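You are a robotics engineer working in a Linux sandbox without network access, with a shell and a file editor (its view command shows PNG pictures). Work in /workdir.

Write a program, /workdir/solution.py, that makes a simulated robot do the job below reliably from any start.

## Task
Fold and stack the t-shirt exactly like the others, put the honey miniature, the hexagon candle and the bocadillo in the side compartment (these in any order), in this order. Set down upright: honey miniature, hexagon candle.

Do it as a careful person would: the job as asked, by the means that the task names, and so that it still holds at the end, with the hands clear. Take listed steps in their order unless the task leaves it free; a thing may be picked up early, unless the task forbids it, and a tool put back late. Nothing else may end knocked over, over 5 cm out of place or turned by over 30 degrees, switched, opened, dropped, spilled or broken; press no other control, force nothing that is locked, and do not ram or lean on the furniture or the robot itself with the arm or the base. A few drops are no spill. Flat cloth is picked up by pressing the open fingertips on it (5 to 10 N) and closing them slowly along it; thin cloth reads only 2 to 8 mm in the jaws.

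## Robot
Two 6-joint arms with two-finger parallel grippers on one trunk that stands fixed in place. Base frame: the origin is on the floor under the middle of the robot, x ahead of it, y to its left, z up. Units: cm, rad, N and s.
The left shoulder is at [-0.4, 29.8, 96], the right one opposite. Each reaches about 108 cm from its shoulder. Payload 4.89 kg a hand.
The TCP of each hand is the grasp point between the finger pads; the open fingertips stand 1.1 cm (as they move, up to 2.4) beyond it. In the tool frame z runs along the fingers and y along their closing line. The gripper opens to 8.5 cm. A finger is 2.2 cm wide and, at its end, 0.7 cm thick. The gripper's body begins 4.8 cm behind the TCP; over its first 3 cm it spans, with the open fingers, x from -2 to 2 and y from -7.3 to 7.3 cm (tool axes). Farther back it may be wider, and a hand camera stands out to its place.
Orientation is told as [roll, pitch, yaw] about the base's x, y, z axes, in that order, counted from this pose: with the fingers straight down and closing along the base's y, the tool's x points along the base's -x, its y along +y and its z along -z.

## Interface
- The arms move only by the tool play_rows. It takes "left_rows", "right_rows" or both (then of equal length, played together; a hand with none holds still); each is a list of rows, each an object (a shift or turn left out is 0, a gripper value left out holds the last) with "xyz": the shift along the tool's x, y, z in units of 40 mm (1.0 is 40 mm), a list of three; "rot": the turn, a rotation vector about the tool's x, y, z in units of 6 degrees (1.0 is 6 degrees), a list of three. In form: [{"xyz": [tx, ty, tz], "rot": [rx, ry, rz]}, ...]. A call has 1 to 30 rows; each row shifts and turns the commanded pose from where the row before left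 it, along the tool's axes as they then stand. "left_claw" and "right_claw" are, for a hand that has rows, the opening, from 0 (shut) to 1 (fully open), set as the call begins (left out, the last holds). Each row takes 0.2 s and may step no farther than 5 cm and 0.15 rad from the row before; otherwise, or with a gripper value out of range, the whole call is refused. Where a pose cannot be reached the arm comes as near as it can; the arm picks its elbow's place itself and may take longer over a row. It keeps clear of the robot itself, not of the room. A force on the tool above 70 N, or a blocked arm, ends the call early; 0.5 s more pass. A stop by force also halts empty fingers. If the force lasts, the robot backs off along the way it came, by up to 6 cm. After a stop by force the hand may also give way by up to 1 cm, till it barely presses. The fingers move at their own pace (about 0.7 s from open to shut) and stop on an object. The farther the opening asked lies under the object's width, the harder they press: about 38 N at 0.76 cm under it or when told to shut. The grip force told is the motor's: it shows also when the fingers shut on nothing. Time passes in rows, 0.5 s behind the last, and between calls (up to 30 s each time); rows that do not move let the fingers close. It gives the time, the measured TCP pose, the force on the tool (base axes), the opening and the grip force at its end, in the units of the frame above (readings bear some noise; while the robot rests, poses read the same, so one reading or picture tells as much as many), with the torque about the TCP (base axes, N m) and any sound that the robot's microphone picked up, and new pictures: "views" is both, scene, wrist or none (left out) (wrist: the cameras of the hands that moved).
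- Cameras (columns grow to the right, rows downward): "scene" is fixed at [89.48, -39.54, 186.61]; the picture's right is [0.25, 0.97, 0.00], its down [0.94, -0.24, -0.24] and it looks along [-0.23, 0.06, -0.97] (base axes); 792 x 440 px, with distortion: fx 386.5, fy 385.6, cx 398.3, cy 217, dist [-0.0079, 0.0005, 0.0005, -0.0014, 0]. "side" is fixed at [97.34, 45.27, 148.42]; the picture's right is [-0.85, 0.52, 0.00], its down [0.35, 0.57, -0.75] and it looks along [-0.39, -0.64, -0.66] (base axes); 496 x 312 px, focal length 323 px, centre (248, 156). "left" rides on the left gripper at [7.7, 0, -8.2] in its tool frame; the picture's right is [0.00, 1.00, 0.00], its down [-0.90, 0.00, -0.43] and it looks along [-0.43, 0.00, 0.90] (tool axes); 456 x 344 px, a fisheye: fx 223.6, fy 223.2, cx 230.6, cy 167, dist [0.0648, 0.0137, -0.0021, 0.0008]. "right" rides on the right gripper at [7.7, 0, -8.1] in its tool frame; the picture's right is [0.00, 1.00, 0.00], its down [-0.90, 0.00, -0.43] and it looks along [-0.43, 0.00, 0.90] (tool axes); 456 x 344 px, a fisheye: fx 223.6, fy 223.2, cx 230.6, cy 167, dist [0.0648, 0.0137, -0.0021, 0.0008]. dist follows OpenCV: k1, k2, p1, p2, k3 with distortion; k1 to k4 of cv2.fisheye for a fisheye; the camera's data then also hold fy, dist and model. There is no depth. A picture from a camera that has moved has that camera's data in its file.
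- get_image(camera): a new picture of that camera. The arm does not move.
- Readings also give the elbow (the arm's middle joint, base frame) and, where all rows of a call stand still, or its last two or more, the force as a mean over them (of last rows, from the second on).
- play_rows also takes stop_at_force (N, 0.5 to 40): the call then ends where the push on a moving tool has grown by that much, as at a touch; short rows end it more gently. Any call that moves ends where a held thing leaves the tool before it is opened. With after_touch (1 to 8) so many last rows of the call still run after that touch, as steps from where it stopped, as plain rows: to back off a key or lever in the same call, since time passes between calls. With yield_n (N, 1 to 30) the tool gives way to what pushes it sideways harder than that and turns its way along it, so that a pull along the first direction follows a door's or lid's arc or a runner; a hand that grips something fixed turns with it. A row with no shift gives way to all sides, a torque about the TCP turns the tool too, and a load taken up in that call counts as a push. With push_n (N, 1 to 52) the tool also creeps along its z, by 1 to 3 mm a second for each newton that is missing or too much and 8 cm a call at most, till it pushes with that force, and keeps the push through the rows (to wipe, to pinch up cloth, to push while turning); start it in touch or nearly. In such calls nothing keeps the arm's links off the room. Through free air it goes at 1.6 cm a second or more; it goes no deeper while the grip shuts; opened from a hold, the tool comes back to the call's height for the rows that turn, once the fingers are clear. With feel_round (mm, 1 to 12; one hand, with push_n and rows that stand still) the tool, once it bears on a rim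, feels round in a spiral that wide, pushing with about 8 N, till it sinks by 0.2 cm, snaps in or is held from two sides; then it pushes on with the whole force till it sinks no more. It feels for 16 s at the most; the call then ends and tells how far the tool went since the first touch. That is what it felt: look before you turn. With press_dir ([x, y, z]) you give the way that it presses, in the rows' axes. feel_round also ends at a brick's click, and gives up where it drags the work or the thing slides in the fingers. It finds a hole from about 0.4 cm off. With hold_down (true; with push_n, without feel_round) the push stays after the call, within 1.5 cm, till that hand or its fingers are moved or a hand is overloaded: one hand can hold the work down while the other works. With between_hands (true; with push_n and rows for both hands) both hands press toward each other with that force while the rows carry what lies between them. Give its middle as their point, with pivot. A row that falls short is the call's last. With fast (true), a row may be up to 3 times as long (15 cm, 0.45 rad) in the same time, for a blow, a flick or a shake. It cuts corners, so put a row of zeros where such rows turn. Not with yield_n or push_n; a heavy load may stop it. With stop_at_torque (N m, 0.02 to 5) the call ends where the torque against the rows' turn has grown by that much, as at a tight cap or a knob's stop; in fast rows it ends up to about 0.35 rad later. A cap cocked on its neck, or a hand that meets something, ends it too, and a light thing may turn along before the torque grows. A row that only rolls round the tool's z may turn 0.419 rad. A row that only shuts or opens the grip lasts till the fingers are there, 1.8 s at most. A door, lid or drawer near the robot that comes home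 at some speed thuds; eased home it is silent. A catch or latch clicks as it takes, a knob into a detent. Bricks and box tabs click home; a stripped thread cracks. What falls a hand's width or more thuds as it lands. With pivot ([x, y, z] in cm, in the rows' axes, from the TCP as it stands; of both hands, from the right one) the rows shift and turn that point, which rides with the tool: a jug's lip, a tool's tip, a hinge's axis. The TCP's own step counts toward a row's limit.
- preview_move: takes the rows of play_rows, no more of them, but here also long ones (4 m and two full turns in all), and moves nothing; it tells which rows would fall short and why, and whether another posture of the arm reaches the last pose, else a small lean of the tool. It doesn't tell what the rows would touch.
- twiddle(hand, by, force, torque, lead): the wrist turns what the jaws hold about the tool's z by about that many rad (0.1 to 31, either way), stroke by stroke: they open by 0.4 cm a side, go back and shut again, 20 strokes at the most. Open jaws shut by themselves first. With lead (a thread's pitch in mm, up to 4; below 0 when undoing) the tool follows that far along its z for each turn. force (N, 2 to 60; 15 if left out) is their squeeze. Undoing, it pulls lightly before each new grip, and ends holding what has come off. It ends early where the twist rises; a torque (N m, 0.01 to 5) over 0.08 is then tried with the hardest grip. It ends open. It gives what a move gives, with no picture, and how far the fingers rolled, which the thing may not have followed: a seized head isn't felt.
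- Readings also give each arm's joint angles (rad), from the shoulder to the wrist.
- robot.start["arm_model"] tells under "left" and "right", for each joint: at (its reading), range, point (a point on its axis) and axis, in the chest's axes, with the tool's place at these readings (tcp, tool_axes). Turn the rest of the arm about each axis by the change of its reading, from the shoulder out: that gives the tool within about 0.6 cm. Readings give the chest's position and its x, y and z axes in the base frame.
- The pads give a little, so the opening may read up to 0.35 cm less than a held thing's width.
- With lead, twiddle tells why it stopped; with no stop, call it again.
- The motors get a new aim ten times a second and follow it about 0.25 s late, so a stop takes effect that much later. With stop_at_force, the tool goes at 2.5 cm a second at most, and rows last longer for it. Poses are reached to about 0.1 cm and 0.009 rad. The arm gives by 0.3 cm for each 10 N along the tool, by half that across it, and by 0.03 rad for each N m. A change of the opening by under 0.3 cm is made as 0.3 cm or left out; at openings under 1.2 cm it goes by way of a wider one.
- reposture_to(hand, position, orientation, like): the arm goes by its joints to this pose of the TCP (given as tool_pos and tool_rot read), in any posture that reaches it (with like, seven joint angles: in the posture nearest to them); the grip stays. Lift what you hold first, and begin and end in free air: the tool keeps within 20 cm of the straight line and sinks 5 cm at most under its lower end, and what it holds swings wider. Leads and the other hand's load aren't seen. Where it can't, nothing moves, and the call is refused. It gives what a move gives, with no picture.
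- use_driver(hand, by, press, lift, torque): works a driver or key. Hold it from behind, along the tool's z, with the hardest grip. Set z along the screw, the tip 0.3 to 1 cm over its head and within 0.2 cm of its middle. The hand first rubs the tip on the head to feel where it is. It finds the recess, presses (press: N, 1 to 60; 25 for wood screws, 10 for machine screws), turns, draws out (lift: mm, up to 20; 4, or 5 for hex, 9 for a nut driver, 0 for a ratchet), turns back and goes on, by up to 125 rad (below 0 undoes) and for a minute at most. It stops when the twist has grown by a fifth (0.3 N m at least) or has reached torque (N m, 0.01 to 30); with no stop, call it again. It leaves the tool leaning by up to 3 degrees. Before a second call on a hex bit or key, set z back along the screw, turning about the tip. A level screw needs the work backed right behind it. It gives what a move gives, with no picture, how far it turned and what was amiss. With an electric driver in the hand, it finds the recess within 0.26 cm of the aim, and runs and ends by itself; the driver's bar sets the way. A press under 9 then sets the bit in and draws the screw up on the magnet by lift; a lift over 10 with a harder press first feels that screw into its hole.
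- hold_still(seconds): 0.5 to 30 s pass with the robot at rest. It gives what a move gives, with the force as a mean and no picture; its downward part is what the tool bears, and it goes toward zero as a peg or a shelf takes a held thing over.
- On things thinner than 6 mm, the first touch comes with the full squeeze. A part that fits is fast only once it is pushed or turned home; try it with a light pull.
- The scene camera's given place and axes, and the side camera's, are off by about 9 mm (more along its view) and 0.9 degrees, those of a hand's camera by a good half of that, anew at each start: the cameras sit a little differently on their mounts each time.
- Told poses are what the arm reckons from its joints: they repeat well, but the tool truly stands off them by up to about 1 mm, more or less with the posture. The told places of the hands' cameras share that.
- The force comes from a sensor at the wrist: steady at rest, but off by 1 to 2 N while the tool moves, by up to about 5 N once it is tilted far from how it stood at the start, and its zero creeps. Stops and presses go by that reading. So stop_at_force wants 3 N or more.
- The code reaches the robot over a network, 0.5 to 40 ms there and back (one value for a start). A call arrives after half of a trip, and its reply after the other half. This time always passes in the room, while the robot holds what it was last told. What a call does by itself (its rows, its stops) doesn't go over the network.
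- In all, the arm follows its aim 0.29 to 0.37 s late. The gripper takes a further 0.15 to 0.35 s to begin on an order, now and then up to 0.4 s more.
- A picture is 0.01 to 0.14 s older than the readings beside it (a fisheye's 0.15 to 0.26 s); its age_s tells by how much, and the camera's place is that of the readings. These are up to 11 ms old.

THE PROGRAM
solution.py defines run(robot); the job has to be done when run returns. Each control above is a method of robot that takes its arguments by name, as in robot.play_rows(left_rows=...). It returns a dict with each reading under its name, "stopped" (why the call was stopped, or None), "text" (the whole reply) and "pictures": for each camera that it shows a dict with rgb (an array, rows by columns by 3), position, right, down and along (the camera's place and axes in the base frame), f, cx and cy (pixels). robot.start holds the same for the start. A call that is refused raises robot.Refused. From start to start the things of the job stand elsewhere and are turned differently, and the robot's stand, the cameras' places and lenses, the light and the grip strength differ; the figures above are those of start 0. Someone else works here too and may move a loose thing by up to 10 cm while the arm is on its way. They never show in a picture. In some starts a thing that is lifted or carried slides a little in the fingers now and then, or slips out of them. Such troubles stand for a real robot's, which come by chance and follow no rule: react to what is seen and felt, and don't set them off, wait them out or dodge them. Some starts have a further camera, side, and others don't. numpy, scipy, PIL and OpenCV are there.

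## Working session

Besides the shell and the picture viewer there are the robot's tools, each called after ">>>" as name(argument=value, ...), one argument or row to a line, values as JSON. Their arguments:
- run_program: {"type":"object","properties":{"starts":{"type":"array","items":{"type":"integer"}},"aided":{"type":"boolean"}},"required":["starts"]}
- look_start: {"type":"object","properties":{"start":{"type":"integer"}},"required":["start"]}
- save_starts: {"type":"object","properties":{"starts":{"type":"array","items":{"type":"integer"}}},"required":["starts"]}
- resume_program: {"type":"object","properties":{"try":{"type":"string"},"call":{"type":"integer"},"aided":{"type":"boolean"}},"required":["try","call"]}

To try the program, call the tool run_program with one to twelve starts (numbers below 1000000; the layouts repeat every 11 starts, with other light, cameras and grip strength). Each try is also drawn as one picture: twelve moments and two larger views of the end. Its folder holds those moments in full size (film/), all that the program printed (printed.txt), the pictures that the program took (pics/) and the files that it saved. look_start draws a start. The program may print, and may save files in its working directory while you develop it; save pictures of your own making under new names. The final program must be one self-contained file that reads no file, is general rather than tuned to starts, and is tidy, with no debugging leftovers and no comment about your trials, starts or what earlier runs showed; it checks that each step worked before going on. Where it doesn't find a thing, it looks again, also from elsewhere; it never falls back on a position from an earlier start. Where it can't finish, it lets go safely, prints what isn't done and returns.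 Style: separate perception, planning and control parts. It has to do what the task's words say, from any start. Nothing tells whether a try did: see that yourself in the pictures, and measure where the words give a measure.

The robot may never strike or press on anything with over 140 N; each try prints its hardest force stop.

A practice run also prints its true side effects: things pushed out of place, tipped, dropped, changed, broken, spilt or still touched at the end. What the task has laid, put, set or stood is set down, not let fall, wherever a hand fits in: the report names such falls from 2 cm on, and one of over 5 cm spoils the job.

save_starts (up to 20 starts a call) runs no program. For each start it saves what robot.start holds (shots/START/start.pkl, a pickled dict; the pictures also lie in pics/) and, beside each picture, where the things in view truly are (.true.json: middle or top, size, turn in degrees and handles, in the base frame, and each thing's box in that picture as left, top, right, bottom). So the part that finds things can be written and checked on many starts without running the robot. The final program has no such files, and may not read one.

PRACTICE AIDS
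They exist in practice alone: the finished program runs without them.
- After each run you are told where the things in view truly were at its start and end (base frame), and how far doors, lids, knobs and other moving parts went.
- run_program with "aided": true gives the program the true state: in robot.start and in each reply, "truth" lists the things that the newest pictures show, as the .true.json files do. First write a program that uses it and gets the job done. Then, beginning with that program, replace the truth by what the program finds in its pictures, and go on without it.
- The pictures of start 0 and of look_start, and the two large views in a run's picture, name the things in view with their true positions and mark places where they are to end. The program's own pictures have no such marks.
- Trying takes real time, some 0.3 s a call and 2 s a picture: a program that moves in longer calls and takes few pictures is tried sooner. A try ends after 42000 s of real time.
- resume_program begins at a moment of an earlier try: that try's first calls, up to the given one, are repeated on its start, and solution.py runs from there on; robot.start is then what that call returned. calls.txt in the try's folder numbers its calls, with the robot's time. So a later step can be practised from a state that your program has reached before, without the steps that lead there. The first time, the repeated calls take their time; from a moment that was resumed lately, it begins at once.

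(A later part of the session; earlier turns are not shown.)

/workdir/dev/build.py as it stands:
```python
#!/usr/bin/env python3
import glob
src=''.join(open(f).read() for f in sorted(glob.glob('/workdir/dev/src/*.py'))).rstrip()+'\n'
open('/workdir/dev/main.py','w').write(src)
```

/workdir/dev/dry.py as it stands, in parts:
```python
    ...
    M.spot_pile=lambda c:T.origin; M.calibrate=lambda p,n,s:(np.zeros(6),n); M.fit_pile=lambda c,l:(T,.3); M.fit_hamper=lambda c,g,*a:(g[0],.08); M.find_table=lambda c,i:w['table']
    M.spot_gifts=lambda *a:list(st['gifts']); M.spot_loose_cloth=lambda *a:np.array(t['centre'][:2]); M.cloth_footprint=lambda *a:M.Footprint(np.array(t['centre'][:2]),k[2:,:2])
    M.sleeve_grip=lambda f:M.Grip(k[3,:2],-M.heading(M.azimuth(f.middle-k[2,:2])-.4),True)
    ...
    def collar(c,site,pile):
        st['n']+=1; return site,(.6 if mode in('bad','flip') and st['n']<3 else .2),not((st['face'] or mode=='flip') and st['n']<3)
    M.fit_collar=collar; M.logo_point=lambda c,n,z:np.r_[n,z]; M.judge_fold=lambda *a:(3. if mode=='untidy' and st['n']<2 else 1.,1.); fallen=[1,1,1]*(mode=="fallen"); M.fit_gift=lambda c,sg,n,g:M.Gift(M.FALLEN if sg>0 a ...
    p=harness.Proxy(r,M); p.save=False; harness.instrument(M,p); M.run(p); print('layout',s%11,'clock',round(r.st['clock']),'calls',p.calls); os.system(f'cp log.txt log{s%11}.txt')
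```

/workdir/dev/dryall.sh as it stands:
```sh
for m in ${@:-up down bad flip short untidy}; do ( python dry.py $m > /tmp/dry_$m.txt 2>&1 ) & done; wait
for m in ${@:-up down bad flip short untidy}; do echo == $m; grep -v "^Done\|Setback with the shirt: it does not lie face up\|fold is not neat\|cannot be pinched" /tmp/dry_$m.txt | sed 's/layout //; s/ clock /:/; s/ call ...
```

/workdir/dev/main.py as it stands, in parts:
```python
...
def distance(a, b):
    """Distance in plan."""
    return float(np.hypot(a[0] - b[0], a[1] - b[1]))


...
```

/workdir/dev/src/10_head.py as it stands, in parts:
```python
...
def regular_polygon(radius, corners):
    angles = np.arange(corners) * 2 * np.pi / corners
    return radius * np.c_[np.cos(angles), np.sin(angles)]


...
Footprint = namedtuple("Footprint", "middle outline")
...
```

```bash
cd /workdir/dev/src; cat 80_scene.py 85_shirt.py
```

```text
# ======================================================================================
# The job
# ======================================================================================

class Scene:
    """What the robot knows of the table, and the looks by which it learns it."""

    OVERLOOKS = ((44, 42, 0.2), (55, 20, -0.3), (35, 70, -0.4))
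    # height, turn, back, side and lean of the views that calibrate a hand's camera
    CALIBRATION = ((95, -0.6, 30, 0, 0.7), (98, -2.7, 8, 0, 0), (112, -1.5, 14, 10, 0), (92, 0, 6, 10, 0),
                   (100, 1.5, 10, -8, 0), (112, 2.7, 14, 0, 0), (95, 0.6, 30, 0, 0.7), (112, 0, 16, 0, 0))

    def __init__(self, robot, arms):
        self.robot, self.arms = robot, arms
        self.errors = {}
        self.table = self.hamper = self.hamper_home = self.pile_z = self.pile_in_hamper = None
        self.gifts = []
        self.board = []             # places on the board that the gifts stand on

    @property
    def pile(self):
        return self.hamper.moved(*self.pile_in_hamper)

    @property
    def gift_places(self):
        return [spot.place for spot in self.gifts]

    def camera(self, name):
        return Camera(self.robot.get_image(camera=name)["pictures"][name], self.errors.get(name))

    def look(self, hand, xy, z, turn=0.0, back=0.0, side=0.0, lean=0.0):
        """A picture of a place from above. The other hand, if it is empty and near, makes room."""
        way, other = {hand: camera_pose(hand, xy, z, turn, back, side, lean)}, OTHER[hand]
        if distance(self.arms.aim[other], xy) < 44 and not self.arms.holds_cloth(other):
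            aside = xy[:2] + 45 * unit(ARM_BASE[other][:2] + (30, SIDE[other] * 20) - xy[:2])
            way[other] = pose(aside, 106, radial(other, xy), 0.3)
        self.arms.travel(way, rest=3)
        return self.camera(hand)

    def park(self, *hands):
        self.arms.travel({hand: pose((35, SIDE[hand] * 62), 112, 0) for hand in hands})

    def overlooks(self):
        """Pictures of the whole table from one vantage after another."""
        cameras = []
        for x, y, inward in self.OVERLOOKS:
            self.arms.travel({hand: pose((x, SIDE[hand] * y), 128, -SIDE[hand] * inward) for hand in HANDS}, rest=3)
            cameras += [self.camera(name) for name in self.robot.start["pictures"]]
            yield cameras

    def survey(self):
        """Find the pile, the hamper, the table and the gifts, and calibrate the hands' cameras on the way."""
        for cameras in self.overlooks():
            rough = spot_pile(cameras)
            close = rough is not None and self._measure_pile(rough)
            self.table = find_table(cameras + close, rough) if close else None
            if self.table is not None:
                self.hamper_home = self.hamper
                self.gifts = spot_gifts(close, self.table, self.pile)
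                self.find_gifts(self.nearest_hand(self.gift_places or [rough]), len(GIFT_KINDS))
                self.board = self.gift_places
                return True
        raise Setback("no pile of folded shirts in sight")

    def _measure_pile(self, rough):
        """Look at the pile's logo from all round with either hand; gives the pictures, or none if it is no pile."""
        logo, spread, cameras = np.r_[rough, TABLE_Z + 4.2], (5, 5, 0.25), []
        for hand in sorted(HANDS, key=lambda hand: radius(hand, rough)):
            self.park(OTHER[hand])
            pictures = [self.look(hand, logo, *view).picture for view in self.CALIBRATION]
            fit = calibrate(pictures, logo, spread)
            if fit is not None:
                (self.errors[hand], logo), spread = fit, 0.1
                cameras = [Camera(picture, fit[0]) for picture in pictures] + cameras
        if not cameras:
            return []
        pile, misfit = fit_pile(cameras[-1], logo)
        self.hamper, _ = fit_hamper(cameras[-1], [pile.moved(4.7), pile.moved(-4.7, 0, np.pi)])
        self.pile_in_hamper = (*self.hamper.local(pile.origin), wrap(pile.angle - self.hamper.angle))
        self.pile_z = logo[2] + LOGO_DEPTH
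        return cameras if misfit < 1 else []

    @staticmethod
    def nearest_hand(places):
        return min(HANDS, key=lambda hand: radius(hand, places).max())

    def follow_hamper(self, camera):
        """Take the hamper's place from a picture that plainly shows it elsewhere."""
        _, believed = fit_hamper(camera, [self.hamper], 0.5, 0.02)
        hamper, contrast = fit_hamper(camera, [self.hamper], 11, 0.4)
        if contrast > max(CLEAR_RIM, 1.25 * believed):
            self.hamper = hamper

    def find_hamper(self, hand, *guesses):
        """Look for the hamper at one likely place after another, and last where it was."""
        for guess, (back, side) in product(guesses + (self.hamper,), ((16, 0), (6, 8))):
            hamper, contrast = fit_hamper(self.look(hand, guess.origin, 112, 0, back, side), [guess], 11, 0.5)
            if contrast > CLEAR_RIM:
                self.hamper = hamper
                return
        raise Setback("the hamper is not in sight")

    def ground(self, place):
        """The height on which a gift at this place stands."""
        if outside(self.hamper(HAMPER_BOX), place) < 0:
            return HAMPER_FLOOR_Z
        return BOARD_Z if any(distance(place, spot) < 2.5 for spot in self.board) else TABLE_Z

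    def find_gifts(self, hand, count, packed=()):
        """Look for so many loose gifts: where they were last seen, then all round the hamper."""
        areas = [np.mean(self.gift_places, 0)] if self.gifts else []
        areas += list(self.hamper([(0, 26), (24, 14), (-24, 14), (26, -14), (-26, -14), (0, -26)]))
        cameras = []
        for area in areas:
            if outside(self.table, area) < 5 and radius(hand, area) < 105:
                cameras += [self.look(hand, area, 106, 0, back, side) for back, side in ((11, 0), (3, -8), (3, 8))]
                self.gifts = [spot for spot in spot_gifts(cameras, self.table, self.pile)
                              if all(distance(spot.place, place) > 3 for place in packed)]
                if len(self.gifts) >= count:
                    break

    def find_shirt(self):
        """The footprint of the loose shirt, seen from the near side and from above its far end."""
        for cameras in self.overlooks():
            rough = spot_loose_cloth(cameras, self.table, self.pile)
            if rough is not None:
                hand = "right" if radius("right", rough) < 110 else self.nearest_hand([rough])
                views = [self.look(hand, rough, 108, 0, 16), self.look(hand, rough, 100, -2.75, 9.5)]
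                footprint = cloth_footprint(views, rough, self.pile)
                if footprint is not None:
                    return footprint
        raise Setback("no loose shirt in sight")


class HamperMover:
    """Slides the hamper by its end wall to where both hands can work in it, and back home."""

    HAND = "left"
    WALL = (HAMPER_SIZE[0] / 2 - 0.4, 3.5)      # between two of the gifts' places

    def __init__(self, arms, scene):
        self.arms, self.scene = arms, scene

    def is_at(self, goal, tolerance):
        hamper = self.scene.hamper
        return distance(hamper.origin, goal.origin) < tolerance and abs(wrap(hamper.angle - goal.angle)) < tolerance / 20

    def bring(self, goal, tolerance):
        for _ in range(4):
            if self.is_at(goal, tolerance):
                return
            route = hamper_route(self.scene.hamper, goal, self.scene.board + self.scene.gift_places)
            self.scene.find_hamper(self.HAND, *self._slide(route)[::-5])
        if not self.is_at(goal, tolerance):
            raise Setback("the hamper would not slide")

    def bring_home(self):
        self.bring(self.scene.hamper_home, 3.5)
        return True

    def _slide(self, route):
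        """Gives the route if the wall was taken hold of, else nothing."""
        hand, arms = self.HAND, self.arms
        yaw = natural_yaw(hand, route[0](self.WALL), route[0].angle, np.pi)
        for lean in np.arange(0, 0.61, 0.05):
            poses = [pose(frame(self.WALL), RIM_Z - 1.8, yaw + frame.angle - route[0].angle, lean) for frame in route]
            if all(arm_state(hand, p)[0] > 1.5 for p in poses):
                break
        if not arms.holds_cloth(OTHER[hand]):
            self.scene.park(OTHER[hand])
        arms.travel({hand: poses[0] + UP * 14})
        arms.move(hand, poses[0] + UP * 9, jaws=2.8, rest=3)
        arms.move(hand, poses[0] + UP * 3)
        if not arms.touch_down(hand, 3, 6):
            arms.set_jaws([hand], 0)
        held = 0.3 < arms.width(hand) < 2
        if held:
            arms.attempt(*({hand: p} for p in poses[1:]), pace=SLIDING)
        arms.let_go([hand], 2.4, 0, 12)
        return route if held else []


class ShirtFolder:
    """From a heap to a folded shirt on the pile. After a setback it begins again from what it then holds or sees.

    The shirt lies down face up if the right hand has its right sleeve and the left hand its left hem corner.
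    """

    ROUNDS = 10
    MIDDLE_X = -6.7         # pile frame: where the middle of the doubled shirt is laid,
    HEM_Y = 8.2             # and its hem
    SIDE_LINE = 10.0        # from the shirt's middle to the line along which it is lifted again
    LINE_Y = {"right": 4.0, "left": -8.3}

    def __init__(self, arms, scene, mover):
        self.arms, self.scene, self.mover = arms, scene, mover
        self.sites = LaySites(scene.table, scene.gift_places, LAY_DRIFT)
        self.next_grip = None       # where to take the shirt up again, if that is known
        self.keeper = "right"       # the hand that keeps hold, should both hold it after a setback
        self.true_ends = set()      # the hands that hold an end of the diagonal
        self.short_spans = self.bad_lays = 0    # either may be chance; every second one is met with a fresh grip
        self.untouched = True
        self.on_pile = False

    def fold(self):
        """True once the shirt lies neatly on the pile."""
        scene = self.scene
        for _ in range(self.ROUNDS):
            try:
                place = working_place(scene.hamper, scene.table, scene.gift_places, self.sites)
                holder = self.take_up()
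                if holder != self.mover.HAND:
                    self.mover.bring(place, 2.5)
                self.take_diagonal(holder)
                shirt = self.check_lay(self.lay_out())
                self.lay_double(*self.take_shoulders(shirt))
                self.fold_sides()
                self.check_fold()
                return True
            except Setback as setback:
                print("Setback with the shirt:", setback)
        return False

    def take_up(self):
        """Let the shirt hang from one hand, and tell which."""
        arms = self.arms
        holders = [hand for hand in (self.keeper, OTHER[self.keeper]) if arms.holds_cloth(hand)] or [self._pinch_loose_shirt()]
        holder, free = holders[0], OTHER[holders[0]]
        self.next_grip, self.on_pile = None, False
        self.true_ends &= {holder}
        if free in holders and arms.span() > 36:
            self._change_hands(holder)
            return holder
        top = hang_pose(holder, 49.5 if self.untouched and self.true_ends else 45)
        self.untouched = False
        if arms.width(free) < 2:
            arms.let_go([free], 4, 8, 4)
        arms.travel({free: side_view(free, top, 0, 40) + UP * 6})
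        start, reach = arms.aim[holder], radius(holder, arms.aim[holder])
        above = np.r_[start[:2] - max(0, reach - 88) * heading(radial(holder, start)), 133, start[3:]]
        lift = [start + UP * 12, above] if start[2] < 120 else []
        arms.carry(*({holder: p} for p in lift + [top - UP * 8, top]), pace=SWAYLESS)
        return holder

    def _grips(self):
        """Places at which to try and take up the loose shirt, the best first."""
        if self.next_grip is not None:
            yield self.next_grip
        for choose in [sleeve_grip] * 2 * self.untouched + [protruding_grip, middle_grip]:
            yield choose(self.scene.find_shirt())

    def _pinch_loose_shirt(self):
        """Pinch the shirt wherever it lies, and tell with which hand."""
        arms = self.arms
        for grip in self._grips():
            hand, p = loose_pinch(grip, self.scene.hamper)
            if p is None:
                continue
            try:
                if not grip.on_sleeve:
                    arms.travel({hand: p + UP * 18})
                    arms.move(hand, p + UP * 10, jaws=4)
                    arms.touch_down(hand, 10, 4)
                    p = arms.aim[hand]
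                arms.pinch({hand: p}, 4, 3, {hand: grip.inward * (0.7 if grip.on_sleeve else 1.5)})
            except Setback as setback:
                print("Setback with the shirt:", setback)
                continue
            self.true_ends = {hand} if grip.on_sleeve else set()
            return hand
        self.next_grip = None
        raise Setback("it could not be taken up")

    def take_diagonal(self, holder):
        """The lowest point of a shirt that hangs from a sleeve is the far hem corner, and the other way round."""
        length = self._catch_lowest(OTHER[holder])
        if holder not in self.true_ends or length < 43:
            self._change_hands(OTHER[holder])
            self._catch_lowest(holder)
        self.true_ends = set(HANDS)

    def _catch_lowest(self, hand):
        """Take the lowest point of the hanging shirt; gives how far it hung down."""
        arms, holder = self.arms, OTHER[hand]
        bite, turns = 1.4, [0.55, 0.15, -0.25, -0.65]
        for _ in range(5):
            top, cameras = arms.aim[holder], []
            for turn in turns:
                arms.move(hand, side_view(hand, top, turn, 20), pace=BRISK, jaws=OPEN, rest=2)
                cameras.append(self.scene.camera(hand))
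            turns.reverse()
            cloth = hanging_cloth(cameras, top)
            if cloth is None:       # held by its middle it hangs short, above the view
                arms.carry({holder: hang_pose(holder, 33)}, pace=LOWERING)
                continue
            tip = lowest_point(cloth, top)
            if not -7 < tip[2] - CATCH_Z < 4.5:
                arms.carry({holder: hang_pose(holder, top[2] - tip[2])}, pace=LOWERING)
                continue
            p = catch_pose(hand, cloth, tip, bite)
            back = -shift(heading(p[3]))
            arms.move(hand, p + 9 * back - 4.5 * UP, p - 4 * UP, p, pace=Pace(5, 0.3, 2))
            arms.set_jaws([hand], 0)
            if arms.width(hand) >= FIRM_CLOTH:
                self.keeper = hand
                return top[2] - tip[2]
            arms.set_jaws([hand], OPEN)
            arms.move(hand, p - 4 * UP, p + 14 * back - 4 * UP)
            bite += 0.5
        self.put_down()
        raise Setback("the lowest corner was not caught")

    def _change_hands(self, keeper):
        """Of two hands that hold the shirt, one rises with it while the other sinks and lets go."""
        arms, top, across = self.arms, hang_pose(keeper, 45), np.array([0.0, 1.0])
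        span, steep = min(arms.span(), 45), SIDE[keeper] * 0.9
        slope = np.arcsin((arms.aim["left"][2] - arms.aim["right"][2]) / arms.span())
        middle = top[:3] - SIDE[keeper] * span / 2 * np.r_[across * np.cos(steep), np.sin(steep)]
        ways = swing(arms.aim, middle, across, span, np.linspace(slope, steep, 5)[1:], [1.2] * 4)
        ways[-1][keeper] = top
        arms.carry(*ways, pace=SWAYLESS)
        arms.let_go([OTHER[keeper]], OPEN, 15, 0)
        arms.move(OTHER[keeper], side_view(OTHER[keeper], top, 0.55, 28), rest=6)

    def lay_out(self):
        """Stretch the diagonal and drag the shirt flat, collar first; gives the frame of the site."""
        arms, scene = self.arms, self.scene
        site, _ = self.sites.beside(scene.hamper)
        ends = {hand: site(DIAGONAL[hand]) for hand in HANDS}
        track = Frame((ends["left"] + ends["right"]) / 2, site.angle - HANG_SKEW)
        high = np.sign(arms.aim["left"][2] - arms.aim["right"][2])
        arms.carry(*swing(arms.aim, np.r_[track((0, LAY_RUN)), 111], track.x, 45, (0.87 * high, 0.35 * high, 0.087),
                          (1.04, 0.97, 0.9)), pace=SWAYLESS)
        arms.stretch(9, 1.5, 1.3)
        if arms.span() < 47:
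            self.short_spans += 1
            if self.short_spans % 2 == 0:
                self.put_down()
            raise Setback("the hands do not hold the ends of its diagonal")
        half = arms.span() / 2 - 0.4

        def way(run, height, lean):
            poses = {}
            for hand in HANDS:
                lowest = 6.5 if outside(scene.hamper(HAMPER_BOX), ends[hand]) < 7 else 3
                place = track((SIDE[hand] * half, run + track.local(ends[hand])[1] * (height < 8)))
                poses[hand] = cloth_hold(hand, np.r_[place, TABLE_Z + max(height + SIDE[hand] * 2.15, lowest)], lean)
            return poses

        arms.carry(way(LAY_RUN, 27, 0.75), way(LAY_RUN - 7, 19, 0.7), way(4, 8.1, 0.6), way(0, 3, 0.55), pace=LOWERING)
        arms.let_go(["right"], 4, 5, 6)
        return site

    def check_lay(self, site):
        """The shirt's frame, if it lies face up with its shoulders fit for a pinch. If only they are amiss, the hem stays held."""
        arms, scene, cameras = self.arms, self.scene, []
        for back, side in ((16, 0), (12, -8)):
            cameras.append(scene.look("right", site((0, 36)), 112, 0, back, side))
            scene.follow_hamper(cameras[-1])
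            shirt, misfit, face_up = fit_collar(cameras[-1], site.moved(*LAY_DRIFT), scene.pile)
            flat = misfit < GOOD_COLLAR
            if flat and face_up:
                break
        self.bad_lays = 0 if flat else self.bad_lays + 1
        if not flat and (face_up or self.bad_lays % 2):
            raise Setback("its shoulders do not lie flat")
        if face_up and shoulder_pinches(shirt, scene.hamper) is None:
            self.sites = LaySites(scene.table, scene.gift_places, (*site.local(shirt.origin), wrap(shirt.angle - site.angle)))
            raise Setback("its shoulders cannot be pinched where they lie")
        self.true_ends = set()
        arms.let_go(["left"], 4, 5, 6)
        if not flat:
            footprint = cloth_footprint(cameras, site((0, 30)), scene.pile)
            self.next_grip = footprint and flap_grip(footprint, heading(site.angle - HANG_SKEW), scene.hamper)
            raise Setback("it lies the wrong way round")
        x = -SHOULDER_X if face_up else SHOULDER_X
        self.next_grip = Grip(shirt((x, top_edge(x) - 1.5)), -shirt.y)
        if not face_up:
            raise Setback("it lies face down")
        return shirt

    def take_shoulders(self, shirt):
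        """Pinch both shoulders and lift; gives where each hand holds the shirt, and its yaw against the shirt's."""
        arms, pinches = self.arms, shoulder_pinches(shirt, self.scene.hamper)
        arms.pinch({hand: p for hand, (_, p) in pinches.items()}, SHOULDER_JAWS, 4,
                   dict.fromkeys(HANDS, -0.3 * shirt.y), dict.fromkeys(HANDS, 0.19))
        self.next_grip, self.keeper = None, "right"
        arms.carry(*({hand: arms.aim[hand] + shift(-10 * shirt.y, z) for hand in HANDS} for z in (24, 42)), pace=SWAYLESS)
        return ({hand: np.array([SIDE[hand] * x, top_edge(x) - 0.55 * SHOULDER_BITE]) for hand, (x, _) in pinches.items()},
                {hand: wrap(p[3] - azimuth(-SIDE[hand] * shirt.x)) for hand, (_, p) in pinches.items()})

    def lay_double(self, holds, twists):
        """Lay the lower half on the pile, hem first, and bring the shoulders back over it, so the chest is on top."""
        arms, pile, top = self.arms, self.scene.pile, self.scene.pile_z
        middle, length = (holds["left"] + holds["right"]) / 2
        half = holds["left"][0] - middle

        def way(y, z, lean=0.0):
            poses = {}
            for hand in HANDS:
                longer, inward = holds[hand][1] - length, -SIDE[hand] * pile.x
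                place = pile((self.MIDDLE_X + middle + SIDE[hand] * half, y + longer * (z < 6)))
                poses[hand] = np.r_[place, top + z + longer * (z >= 6),
                                    natural_yaw(hand, place, azimuth(inward) + 0.7 * twists[hand]),
                                    inward * (0.25 + max(0, z - 15) / 100) - pile.y * lean]
            return poses

        arms.carry(way(self.HEM_Y - 2.5, length + 8), way(self.HEM_Y + 5, length + 4.5), pace=SWAYLESS)
        arms.stretch(3, 1.0, 0.9)
        half = arms.span() / 2 - 0.2
        crease = (self.HEM_Y - 30.3) / 2
        upright, end = length - (self.HEM_Y - crease) - 0.8, 11.3 - (NECK_Y - length)
        arms.carry(way(self.HEM_Y + 5, length + 0.5), way(self.HEM_Y - 17, length - 9.2), way(crease - 1.2, upright), pace=LOWERING)
        arms.go(way(crease + 0.5 * upright, 0.68 * upright, 0.45), way(end - 2, 4, 0.9), way(end, 1.6, 0.9), pace=LAYING)
        arms.let_go(HANDS, 2.5, 3.4, 10)
        self.next_grip = Grip(pile((self.MIDDLE_X - 5, 10.5)), -pile.y)

    def fold_sides(self):
        """Lift the doubled shirt along one side line, then lay it from the far sleeve on, so both sides fold under."""
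        arms, scene, width = self.arms, self.scene, 5.5
        for back, side in ((16, 0), (6, 8)):
            camera = scene.look("right", scene.pile((self.MIDDLE_X, 0)), 112, 0, back, side)
            scene.follow_hamper(camera)
            logo = logo_point(camera, scene.pile((self.MIDDLE_X, 0)), scene.pile_z + 0.6)
            if logo is not None:
                break
        else:
            raise Setback("the chest print does not show on the doubled shirt")
        pile, top = scene.pile, scene.pile_z
        middle = pile.local(logo) - LOGO_AT
        if abs(middle[0] - self.MIDDLE_X) > 2.5 or abs(middle[1] - 0.3) > 1.5:
            raise Setback("its halves do not lie on one another")
        pinches = {hand: pinch_pose(hand, pile(middle + (self.SIDE_LINE, self.LINE_Y[hand])), top + 0.2,
                                    pile.angle + np.pi * (hand == "right"), width, 0.4, 0.3) for hand in HANDS}
        if any(p is None for p in pinches.values()):
            raise Setback("the side line is out of reach")
        arms.pinch(pinches, width, 7, {hand: 0.7 * SIDE[hand] * pile.y for hand in HANDS}, {"right": 0.38, "left": 0.26}, 0.5)
        self.next_grip, self.keeper = None, "left"
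        ys = {hand: pile.local(arms.aim[hand])[1] - middle[1] + 0.7 for hand in HANDS}

        def way(x, z, lean=0.0):
            askew = min(z / 20, 1) * 0.8        # the sleeve's weight swings the hanging cloth toward the hem
            return {hand: np.r_[pile((x, ys[hand] + askew)), top + z, p[3], p[4:] * (1 - lean / 2) - pile.x * lean]
                    for hand, p in pinches.items()}

        hanging, across = 35.65 - width / 2, 21.25 - width / 2
        arms.carry(way(middle[0] + self.SIDE_LINE - 3, 12), way(6, hanging + 1.5), way(9, hanging + 1.5), pace=Pace(4.5, 0.14, 4))
        slack = arms.span()
        arms.stretch(2.4, 0.8, 1.0)
        ys = {hand: y - SIDE[hand] * (arms.span() - slack - 0.3) / 2 for hand, y in ys.items()}
        end = self.SIDE_LINE - 0.97 * width / 2 - 0.3
        arms.carry(way(9, hanging - 1), way(-PILE_HALF[0] - 3, across, 0.2), pace=LOWERING)
        arms.go(way(0.48 * across - PILE_HALF[0], 0.7 * across, 0.6), way(end - 2, 4.6, 1.0), way(end, 2.0, 1.0), pace=LAYING)
        arms.let_go(HANDS, 2.2, 4.5, 10)
        self.next_grip, self.on_pile = Grip(pile((-5, 11.2)), -pile.y), True
        self._pat()

    def _pat(self):
        """Press the creases down at the four corners."""
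        pile = self.scene.pile
        for x in (7.3, -7.0):
            pats = {hand: pinch_pose(hand, pile((x, y)), self.scene.pile_z + 0.7, pile.angle + np.pi * (hand == "right"), 0, 0.4, 0.3)
                    for hand, y in (("right", 6.0), ("left", -8.5))}
            pats = {hand: p for hand, p in pats.items() if p is not None}
            if pats:
                above = {hand: p + UP * 7 for hand, p in pats.items()}
                self.arms.go(above, pace=BRISK, jaws=3)
                self.arms.attempt(pats, pace=LOWERING)
                self.arms.go(above)

    def check_fold(self):
        scene = self.scene
        for side in (0, 6):
            cameras = [scene.look("right", scene.pile.origin, 104, turn, 11, side) for turn in (0, -2.75)]
            if judge_fold(cameras, scene.pile, scene.pile_z).max() < NEAT:
                return
        raise Setback("the fold is not neat")

    def put_down(self):
        """Lower whatever cloth the hands still hold onto the free part of the table."""
        arms = self.arms
        holders = [hand for hand in HANDS if arms.holds_cloth(hand)]
        if holders:
            holder, site = holders[-1], self.sites.beside(self.scene.hamper)[0]
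            if len(holders) > 1:
                arms.let_go(holders[:1], 4, 8, 4)
                self.scene.park(holders[0])
            place = site((-4 * SIDE[OTHER[holder]], 30))
            arms.attempt({holder: arms.aim[holder] + UP * max(0, 130 - arms.aim[holder][2])},
                         *({holder: pose(place, z, radial(holder, place), 0.6)} for z in (130, TABLE_Z + 6)), pace=SWAYLESS)
            arms.let_go([holder], 4, 0, 15)
```

```bash
cd /workdir/dev/src; cat 90_gifts.py
```

```text
class GiftPacker:
    """Carries the gifts into the side compartment, upright and no higher than its rim demands."""

    TRIES = 16
    SLOTS = np.linspace(-8.3, 8.3, 9)       # along the compartment
    ROOM = 7.3                              # wished for between gifts

    def __init__(self, arms, scene):
        self.arms, self.scene = arms, scene
        self.packed = []            # gifts that stand in the compartment, with their places in the hamper's frame
        self.troubles = []          # places at which a gift has given trouble

    def missing(self):
        names = [gift.kind.name for gift in self.packed]
        return [kind.name for kind in GIFT_KINDS if kind.name not in names] if len(names) < len(GIFT_KINDS) else []

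    def slots(self):
        return self.scene.hamper([(COMPARTMENT_X, y) for y in self.SLOTS])

    def taken(self):
        return [self.scene.hamper(gift.place) for gift in self.packed]

    def pack(self):
        scene = self.scene
        hand = scene.nearest_hand(scene.gift_places + list(self.slots()))
        scene.park(OTHER[hand])
        unsure = True
        for _ in range(self.TRIES):
            if unsure or not scene.gifts:
                self._take_stock(hand)
            if not scene.gifts:
                return
            try:
                self._pack_one(hand)
                unsure = False
            except Setback as setback:
                print("Setback with a gift:", setback)
                self.arms.let_go([hand], min(self.arms.width(hand) + 1.5, OPEN), 0, 12)
                unsure = True
            if not self.missing():
                return

    def _take_stock(self, hand):
        """Look afresh at the hamper and the gifts in it, and look for the others."""
        scene = self.scene
        scene.find_hamper(hand)
        seen = [self._inspect(hand, gift.kind.sign, place) for gift, place in zip(self.packed, self.taken())]
        self.packed = []
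        for gift in seen:
            self._count_in(gift)
        scene.find_gifts(hand, len(GIFT_KINDS) - len(self.packed), self.taken())

    def _count_in(self, gift):
        """Count a gift as packed if it stands in the compartment, and tell whether it does."""
        if gift is None or gift.kind is FALLEN:
            return False
        x, y = place = self.scene.hamper.local(gift.place)
        inside = abs(x - COMPARTMENT_X) < 3 and abs(y) < HAMPER_SIZE[1] / 2 - 2.2
        if inside:
            self.packed.append(gift._replace(place=place))
        return inside

    def _pack_one(self, hand):
        scene = self.scene

        def neighbours(spot):
            return self.taken() + [other.place for other in scene.gifts if other is not spot]

        def slot_for(spot):
            return max(self.slots(), key=lambda slot: (min([self.ROOM] + [distance(slot, place) for place in neighbours(spot)]),
                                                       distance(slot, np.mean(scene.gift_places, 0))))

        def effort(spot):
            troubles = sum(distance(spot.place, place) < 4 for place in self.troubles)
            return troubles, low_route(spot.place, slot_for(spot), neighbours(spot), scene.pile)[1]

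        spot = min(scene.gifts, key=effort)
        self.troubles.append(spot.place)
        gift = self._inspect(hand, spot.sign, spot.place)
        if gift is None:
            raise Setback("it is not where it was seen")
        if gift.kind is FALLEN:
            stood = Spot(spot.sign, self._stand_up(hand, gift, neighbours(spot)))
            scene.gifts = [stood if other is spot else other for other in scene.gifts]
            return
        if not self._count_in(gift):
            slot = slot_for(spot)
            self._carry(hand, gift, slot, neighbours(spot))
            scene.find_hamper(hand)
            if not self._count_in(self._inspect(hand, spot.sign, slot)):
                raise Setback("it does not stand in the compartment")
        self.troubles.pop()
        scene.gifts = [other for other in scene.gifts if other is not spot]

    def _inspect(self, hand, sign, place):
        """The gift at a place, from as many close looks as it takes to be sure; or None."""
        cameras, fits, ground = [], [], self.scene.ground(place)
        for back, side in ((3, 0), (-2, 4), (-1, -4)):
            cameras.append(self.scene.look(hand, place, 93, 0, back, side))
            fits.append(fit_gift(cameras[-1], sign, place, ground))
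            if fits[-1].score > 0.7 and fits[-1].kind is not FALLEN:
                break
        best = max(fits, key=lambda gift: gift.score)
        if best.kind is FALLEN:
            best = best._replace(angle=top_heading(cameras, best, ground))
        return best if best.score > 0.45 else None

    def _carry(self, hand, gift, slot, neighbours):
        arms, scene, width = self.arms, self.scene, gift.kind.width
        over_foot = max(0.4, gift.kind.height - 3.4) - finger_retreat(width)
        final_yaw = natural_yaw(hand, slot, scene.hamper.angle, np.pi)
        yaw = gift_yaw(hand, gift, neighbours, final_yaw)
        grip = pose(gift.place, scene.ground(gift.place) + over_foot, yaw)
        arms.move(hand, grip + UP * 12, grip + UP * 6.5, pace=BRISK, jaws=width + 2.5)
        if arms.touch_down(hand, 6.5, 5) and arms.aim[hand][2] > grip[2] + 1:
            raise Setback("a finger came down on something")
        if not arms.grasp(hand, width):
            raise Setback("the jaws closed on nothing")
        over_foot += arms.aim[hand][2] - grip[2]
        via, _ = low_route(gift.place, slot, neighbours, scene.pile)
        z = RIM_Z + 1.1 + over_foot
        self._bear(hand, pose(gift.place, z, yaw), pose(via, z, final_yaw), pose(slot, z, final_yaw),
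                   pose(slot, HAMPER_FLOOR_Z + 1.4 + over_foot, final_yaw))
        arms.touch_down(hand, 2.4)
        arms.let_go([hand], arms.width(hand) + 1.5, 0, 12)

    def _bear(self, hand, *poses):
        self.arms.move(hand, *poses, pace=CARRYING)
        if self.arms.reading[hand + "_grip_force"] < 5:
            raise Setback("it slipped out")

    def _stand_up(self, hand, gift, neighbours):
        """Take a fallen gift with the fingers slanting toward its foot and swing it upright on bare table; gives its place."""
        arms, scene, slant = self.arms, self.scene, 0.35
        place = gift.place + 0.4 * heading(gift.angle)
        grip = pose(place, TABLE_Z - 0.6, natural_yaw(hand, place, gift.angle + np.pi), slant)
        stand = standing_pose(hand, place, slant - np.pi / 2, scene.table, scene.hamper, neighbours + scene.board)
        arms.move(hand, grip + UP * 18, grip + UP * 7, pace=BRISK, jaws=6.4)
        arms.touch_down(hand, 7, 4)
        over_ground = arms.aim[hand][2] - scene.ground(place)
        if over_ground > 1.6:
            raise Setback("a finger came down on something")
        arms.move(hand, arms.aim[hand] + UP * np.clip(1.4 - over_ground, 0.1, 0.9))
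        if not arms.grasp(hand, gift.kind.width) or arms.width(hand) > 4.5:
            raise Setback("the jaws did not get it alone")
        via, _ = low_route(place, stand[:2], neighbours, scene.pile)
        z = RIM_Z + 2.8
        self._bear(hand, pose(place, z, grip[3], slant), pose(via, z, stand[3]), pose(stand, z, stand[3]), stand)
        arms.touch_down(hand, 4)
        arms.let_go([hand], arms.width(hand) + 1.5, 7, 12)
        return stand[:2] + heading(stand[3])


def run(robot):
    def worked(step):
        try:
            return step()
        except (Setback, robot.Refused) as trouble:
            print("Stopped:", trouble)
            return False

    arms = Arms(robot)
    scene = Scene(robot, arms)
    mover, packer = HamperMover(arms, scene), GiftPacker(arms, scene)
    folded, at_home = False, True
    if worked(scene.survey):
        folder = ShirtFolder(arms, scene, mover)
        folded = worked(folder.fold)
        worked(folder.put_down)
        if folder.on_pile:
            worked(packer.pack)
        at_home = worked(mover.bring_home)
    worked(lambda: scene.park(*HANDS))
    undone = ["fold the t-shirt neatly onto its pile"] * (not folded) + ["bring the hamper back to its place"] * (not at_home)
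    undone += [f"put the {name} in the side compartment" for name in packer.missing()]
    print("Not done: " + "; ".join(undone) if undone else "Done.")
```

```bash
cd /workdir/dev; python - <<'E'
s=open('dry.py').read()
s=s.replace("M.judge_fold=lambda *a:(3. if mode=='untidy' and st['n']<2 else 1.,1.)","M.judge_fold=lambda *a:np.array((3. if mode=='untidy' and st['n']<2 else 1.,1.,1.))")
s=s.replace("M.cloth_footprint=lambda *a:M.Footprint(np.array(t['centre'][:2]),k[2:,:2])","M.cloth_footprint=lambda c,near,pile:M.Footprint(np.array(t['centre'][:2]),k[2:,:2]) if M.distance(near,t['centre'])<.1 else M.Footprint(near,near+M.regular_polygon(18,30))")
s=s.replace("return site,(.6 if mode in('bad','flip') and st['n']<3 else .2),not((st['face'] or mode=='flip') and st['n']<3)","return site,(.6 if mode in('bad','flip') and st['n']<(5 if mode=='flip' else 3) else .2),not((st['face'] or mode=='flip') and st['n']<(5 if mode=='flip' else 3))")
open('dry.py','w').write(s)
E
python build.py; time bash dryall.sh up down bad flip short untidy fallen; nproc
```

```text
== up
/workdir/dev/harness.py:22: UserWarning: Gimbal lock detected. Setting third angle to zero since it is not possible to uniquely determine all angles.;  try: s.last = r = s.r.play_rows(**k); s.calls += 1;/workdir/dev/dry.py:11: UserWarning: Gimbal lock detected. Setting third angle to zero since it is not possible to uniquely determine all angles.;  out=old(**kw);0:265;1:267;2:274;3:232;4:231;5:230;6:232;7:268;8:232;9:264;10:268;

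== down
/workdir/dev/harness.py:22: UserWarning: Gimbal lock detected. Setting third angle to zero since it is not possible to uniquely determine all angles.;  try: s.last = r = s.r.play_rows(**k); s.calls += 1;/workdir/dev/dry.py:11: UserWarning: Gimbal lock detected. Setting third angle to zero since it is not possible to uniquely determine all angles.;  out=old(**kw);Setback with the shirt: it lies face down;0:337;Setback with the shirt: it lies face down;1:339;Setback with the shirt: it lies face down;2:345;Setback with the shirt: it lies face down;3:305;Setback with the shirt: it lies face down;4:304;Setback with the shirt: it lies face down;5:303;Setback with the shirt: it lies face down;6:305;Setback with the shirt: it lies face down;7:341;Setback with the shirt: it lies face down;8:306;Setback with the shirt: it lies face down;9:337;Setback with the shirt: it lies face down;10:340;

== bad
/workdir/dev/harness.py:22: UserWarning: Gimbal lock detected. Setting third angle to zero since it is not possible to uniquely determine all angles.;  try: s.last = r = s.r.play_rows(**k); s.calls += 1;/workdir/dev/dry.py:11: UserWarning: Gimbal lock detected. Setting third angle to zero since it is not possible to uniquely determine all angles.;  out=old(**kw);Setback with the shirt: its shoulders do not lie flat;0:298;Setback with the shirt: its shoulders do not lie flat;1:300;Setback with the shirt: its shoulders do not lie flat;2:306;Setback with the shirt: its shoulders do not lie flat;3:265;Setback with the shirt: its shoulders do not lie flat;4:264;Setback with the shirt: its shoulders do not lie flat;5:263;Setback with the shirt: its shoulders do not lie flat;6:266;Setback with the shirt: its shoulders do not lie flat;7:301;Setback with the shirt: its shoulders do not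 lie flat;8:267;Setback with the shirt: its shoulders do not lie flat;9:298;Setback with the shirt: its shoulders do not lie flat;10:301;

== flip
/workdir/dev/harness.py:22: UserWarning: Gimbal lock detected. Setting third angle to zero since it is not possible to uniquely determine all angles.;  try: s.last = r = s.r.play_rows(**k); s.calls += 1;/workdir/dev/dry.py:11: UserWarning: Gimbal lock detected. Setting third angle to zero since it is not possible to uniquely determine all angles.;  out=old(**kw);Setback with the shirt: its shoulders do not lie flat;Setback with the shirt: it lies the wrong way round;0:371;Setback with the shirt: its shoulders do not lie flat;Setback with the shirt: it lies the wrong way round;1:372;Setback with the shirt: its shoulders do not lie flat;Setback with the shirt: it lies the wrong way round;2:378;Setback with the shirt: its shoulders do not lie flat;Setback with the shirt: it lies the wrong way round;3:338;Setback with the shirt: its shoulders do not lie flat;Setback with the shirt: it lies the wrong way round;4:337;Setback with the shirt: its shoulders do not lie flat;Setback with the shirt: it lies the wrong way round;5:338;Setback with the shirt: its shoulders do not lie flat;Setback with the shirt: it lies the wrong way round;6:339;Setback with the shirt: its shoulders do not lie fl

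== short
/workdir/dev/harness.py:22: UserWarning: Gimbal lock detected. Setting third angle to zero since it is not possible to uniquely determine all angles.;  try: s.last = r = s.r.play_rows(**k); s.calls += 1;/workdir/dev/dry.py:11: UserWarning: Gimbal lock detected. Setting third angle to zero since it is not possible to uniquely determine all angles.;  out=old(**kw);0:293;1:295;2:302;3:260;4:259;5:258;6:261;7:297;8:261;9:293;10:296;

== untidy
/workdir/dev/harness.py:22: UserWarning: Gimbal lock detected. Setting third angle to zero since it is not possible to uniquely determine all angles.;  try: s.last = r = s.r.play_rows(**k); s.calls += 1;/workdir/dev/dry.py:11: UserWarning: Gimbal lock detected. Setting third angle to zero since it is not possible to uniquely determine all angles.;  out=old(**kw);0:403;1:405;2:416;3:369;4:368;5:367;6:371;7:407;8:372;9:402;10:406;

== fallen
/workdir/dev/harness.py:22: UserWarning: Gimbal lock detected. Setting third angle to zero since it is not possible to uniquely determine all angles.;  try: s.last = r = s.r.play_rows(**k); s.calls += 1;/workdir/dev/dry.py:11: UserWarning: Gimbal lock detected. Setting third angle to zero since it is not possible to uniquely determine all angles.;  out=old(**kw);0:290;1:290;2:299;3:258;4:260;5:255;6:257;7:290;8:259;9:292;10:292;

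2
real	3m52.166s
user	7m6.520s
sys	0m10.527s
```

```bash
cd /workdir/dev; cat folds.py; cat off.py; cat t43.py; ls ../runs; ls ../runs/*025* | head -40
```

```text
"""final folds of a self-contained run: python folds.py run starts..."""
from off import *
import sys
ims=[]
for s in sys.argv[2:]:
    r=Run(sys.argv[1],s); found=[]
    for n in r.names[::-1]:
        c=r.cam(n)
        if n[4:] in HANDS and 116<c.position[2]<128:
            h,k=fit_hamper(c,[r.hamper],3,.1)
            if k>.045: found.append((n,c,h)); break
    if not found: print(s,'none'); continue
    n,c,h=found[0]; pile=h.moved(*r.hamper.local(r.pile.origin),wrap(r.pile.angle-r.hamper.angle)); top=r.logo[2]+.5
    view=PlanView(c,pile,(-16,16,-17,17),top+1.5,.1); b=view.blobs(view.opened(cloth_mask(view),.3),200)[0]; g=view.grid[b]
    lg=logo_point(c,pile(LOGO_AT),top+2.5)
    print(s,n,'x',np.array([g[:,0].min(),g[:,0].max()]),'y',np.array([g[:,1].min(),g[:,1].max()]),'size',np.ptp(g,axis=0),'logo',None if lg is None else pile.local(lg)-LOGO_AT)
    im,px=rgbplan(c,pile,(-15,15,-16,16),top+1.5,.095); cv2.polylines(im,[px(pile(PILE_BOX))],True,(255,0,0)); ims.append(label(im,str(s)))
save(ims,4)
"""offline view of a self-contained run from its pics folder"""
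from data import *
from main import *
import json
from PIL import Image
class Run:
    def __init__(s, run, start):
        s.dir=f'/workdir/runs/{run}_start{start}'; s.names=sorted(os.path.basename(f)[:-4] for f in glob.glob(s.dir+'/pics/*.png')); s.err={}
        cache=s.dir+'/off.pkl'
        if os.path.exists(cache): s.err,s.logo,s.pile,s.hamper=pickle.load(open(cache,'rb')); return
        rough=spot_pile([s.cam(n) for n in s.names if 0<int(n[:3])<6]); logo,spread=np.r_[rough,TABLE_Z+4.2],(5,5,.25)
        rest=[n for n in s.names if int(n[:3])>=6]
        for k in (0,8):
            hand=rest[k][4:]; s.err[hand],logo=calibrate([s.pic(n) for n in rest[k:k+8]],logo,spread); spread=.1
        s.logo=logo; c=s.cam(rest[7]); s.pile,_=fit_pile(c,logo); s.hamper,_=fit_hamper(c,[s.pile.moved(4.7),s.pile.moved(-4.7,0,np.pi)])
        pickle.dump((s.err,s.logo,s.pile,s.hamper),open(cache,'wb'))
    def name(s,n): return n if isinstance(n,str) else next(m for m in s.names if int(m[:3])==n)
    def pic(s,n):
        n=s.name(n); p=json.load(open(f'{s.dir}/pics/{n}.json')); p['rgb']=np.array(Image.open(f'{s.dir}/pics/{n}.png').convert('RGB')); return p
    def cam(s,n): n=s.name(n); return Camera(s.pic(n),s.err.get(n[4:]))
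    def img(s,n,w=320):
        im=s.pic(n)['rgb'][...,::-1]; return label(cv2.resize(im,(w,int(w*344/456)),interpolation=cv2.INTER_AREA),s.name(n))
from main import *; from data import *
import sys
for run in sys.argv[1:]:
  for dd in sorted(glob.glob(f'/workdir/runs/{run}_start*')):
    s=dd.split('start')[-1]; out=''
    for d in load(run,s,'fold_sides_right'):
        P=Frame(*d['pile']); l=logo_point(Camera(d['pic'],d['error']),P((-6.7,0)),d['pile_z']+.6); out+=' dbl '+(str(P.local(l).round(1)) if l is not None else 'None')
    for d in load(run,s,'(is_neat|check_fold)_right'):
        P=Frame(*d['pile']); cam=Camera(d['pic'],d['error']); top=d['pile_z']; view = PlanView(cam, P, (-24, 24, -24, 24), top + 1.5, 0.2)
        g=view.grid[view.blobs(view.opened(cloth_mask(view), 0.4),200)[0]]; l=logo_point(cam,P(LOGO_AT),top+2.5); t=truth([d],'yellow t-shirt'); c=P.local(np.array(t['corners']))
        out+=f" | seen {g.min(0).round(1)}{g.max(0).round(1)} logo {None if l is None else P.local(l).round(1)} true {c.min(0).round(1)}{c.max(0).round(1)}"
    if out: print(s,out)
002_start1
003_start0
004_start0
004_start2
004_start4
004_start9
005_start101
005_start112
005_start123
005_start13
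005_start2
005_start24
005_start35
005_start46
005_start57
005_start68
005_start79
005_start90
006_start57
007_start68
008_start13
008_start14
008_start15
008_start2
008_start24
008_start3
008_start35
008_start4
008_start46
008_start5
008_start57
008_start6
009_start0
009_start1
009_start10
009_start14
009_start15
009_start3
009_start4
009_start5
009_start6
009_start7
009_start8
009_start9
010_start0
010_start1
010_start12
010_start14
010_start15
010_start16
010_start17
010_start3
010_start4
010_start5
010_start6
010_start9
011_start0
011_start1
011_start10
011_start14
011_start20
011_start3
011_start4
011_start5
011_start6
011_start7
011_start8
011_start9
012_start22
012_start23
012_start25
012_start26
012_start27
012_start28
012_start29
012_start30
012_start31
012_start32
012_start33
012_start38
013_start134
013_start145
013_start44
013_start45
013_start47
013_start48
013_start49
013_start50
013_start51
013_start52
013_start53
013_start54
014_start220
014_start221
014_start222
014_start223
014_start224
014_start225
014_start226
014_start227
014_start228
014_start229
014_start230
014_start233
015_start330
015_start331
015_start332
015_start333
015_start334
015_start335
015_start336
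015_start337
015_start338
015_start339
015_start340
015_start343
016_start1001
016_start1002
016_start1003
016_start1004
016_start1005
016_start1006
016_start1007
016_start1008
016_start1009
016_start1010
016_start1011
016_start1012
017_start440
017_start441
017_start442
017_start443
017_start444
017_start445
017_start446
017_start447
017_start448
017_start449
017_start450
017_start453
018_start550
018_start551
018_start552
018_start553
018_start554
018_start555
018_start556
018_start557
018_start558
018_start559
018_start560
018_start563
019_start554
020_start554
021_start554
022_start660
022_start661
022_start662
022_start663
022_start664
022_start665
022_start666
022_start667
022_start668
022_start669
022_start670
022_start673
023_start2002
023_start2003
023_start2004
023_start2005
023_start2006
023_start2007
023_start2008
023_start2009
023_start2010
023_start2011
023_start2012
023_start2015
024_start2101
024_start2102
024_start2103
024_start2104
024_start2105
024_start2106
024_start2107
024_start2108
024_start2109
024_start2110
024_start2111
024_start2114
025_start3300
025_start3301
025_start3302
025_start3303
025_start3304
025_start3305
025_start3306
025_start3307
025_start3308
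025_start3309
025_start3310
025_start3313
../runs/025_start3300:
calls.txt
film
film.png
off.pkl
pics
printed.txt
solution.py

../runs/025_start3301:
calls.txt
film
film.png
off.pkl
pics
printed.txt
solution.py

../runs/025_start3302:
calls.txt
film
film.png
off.pkl
pics
printed.txt
solution.py

../runs/025_start3303:
calls.txt
film
film.png
off.pkl
pics
printed.txt
solution.py

../runs/025_start3304:
calls.txt
film
film.png
```

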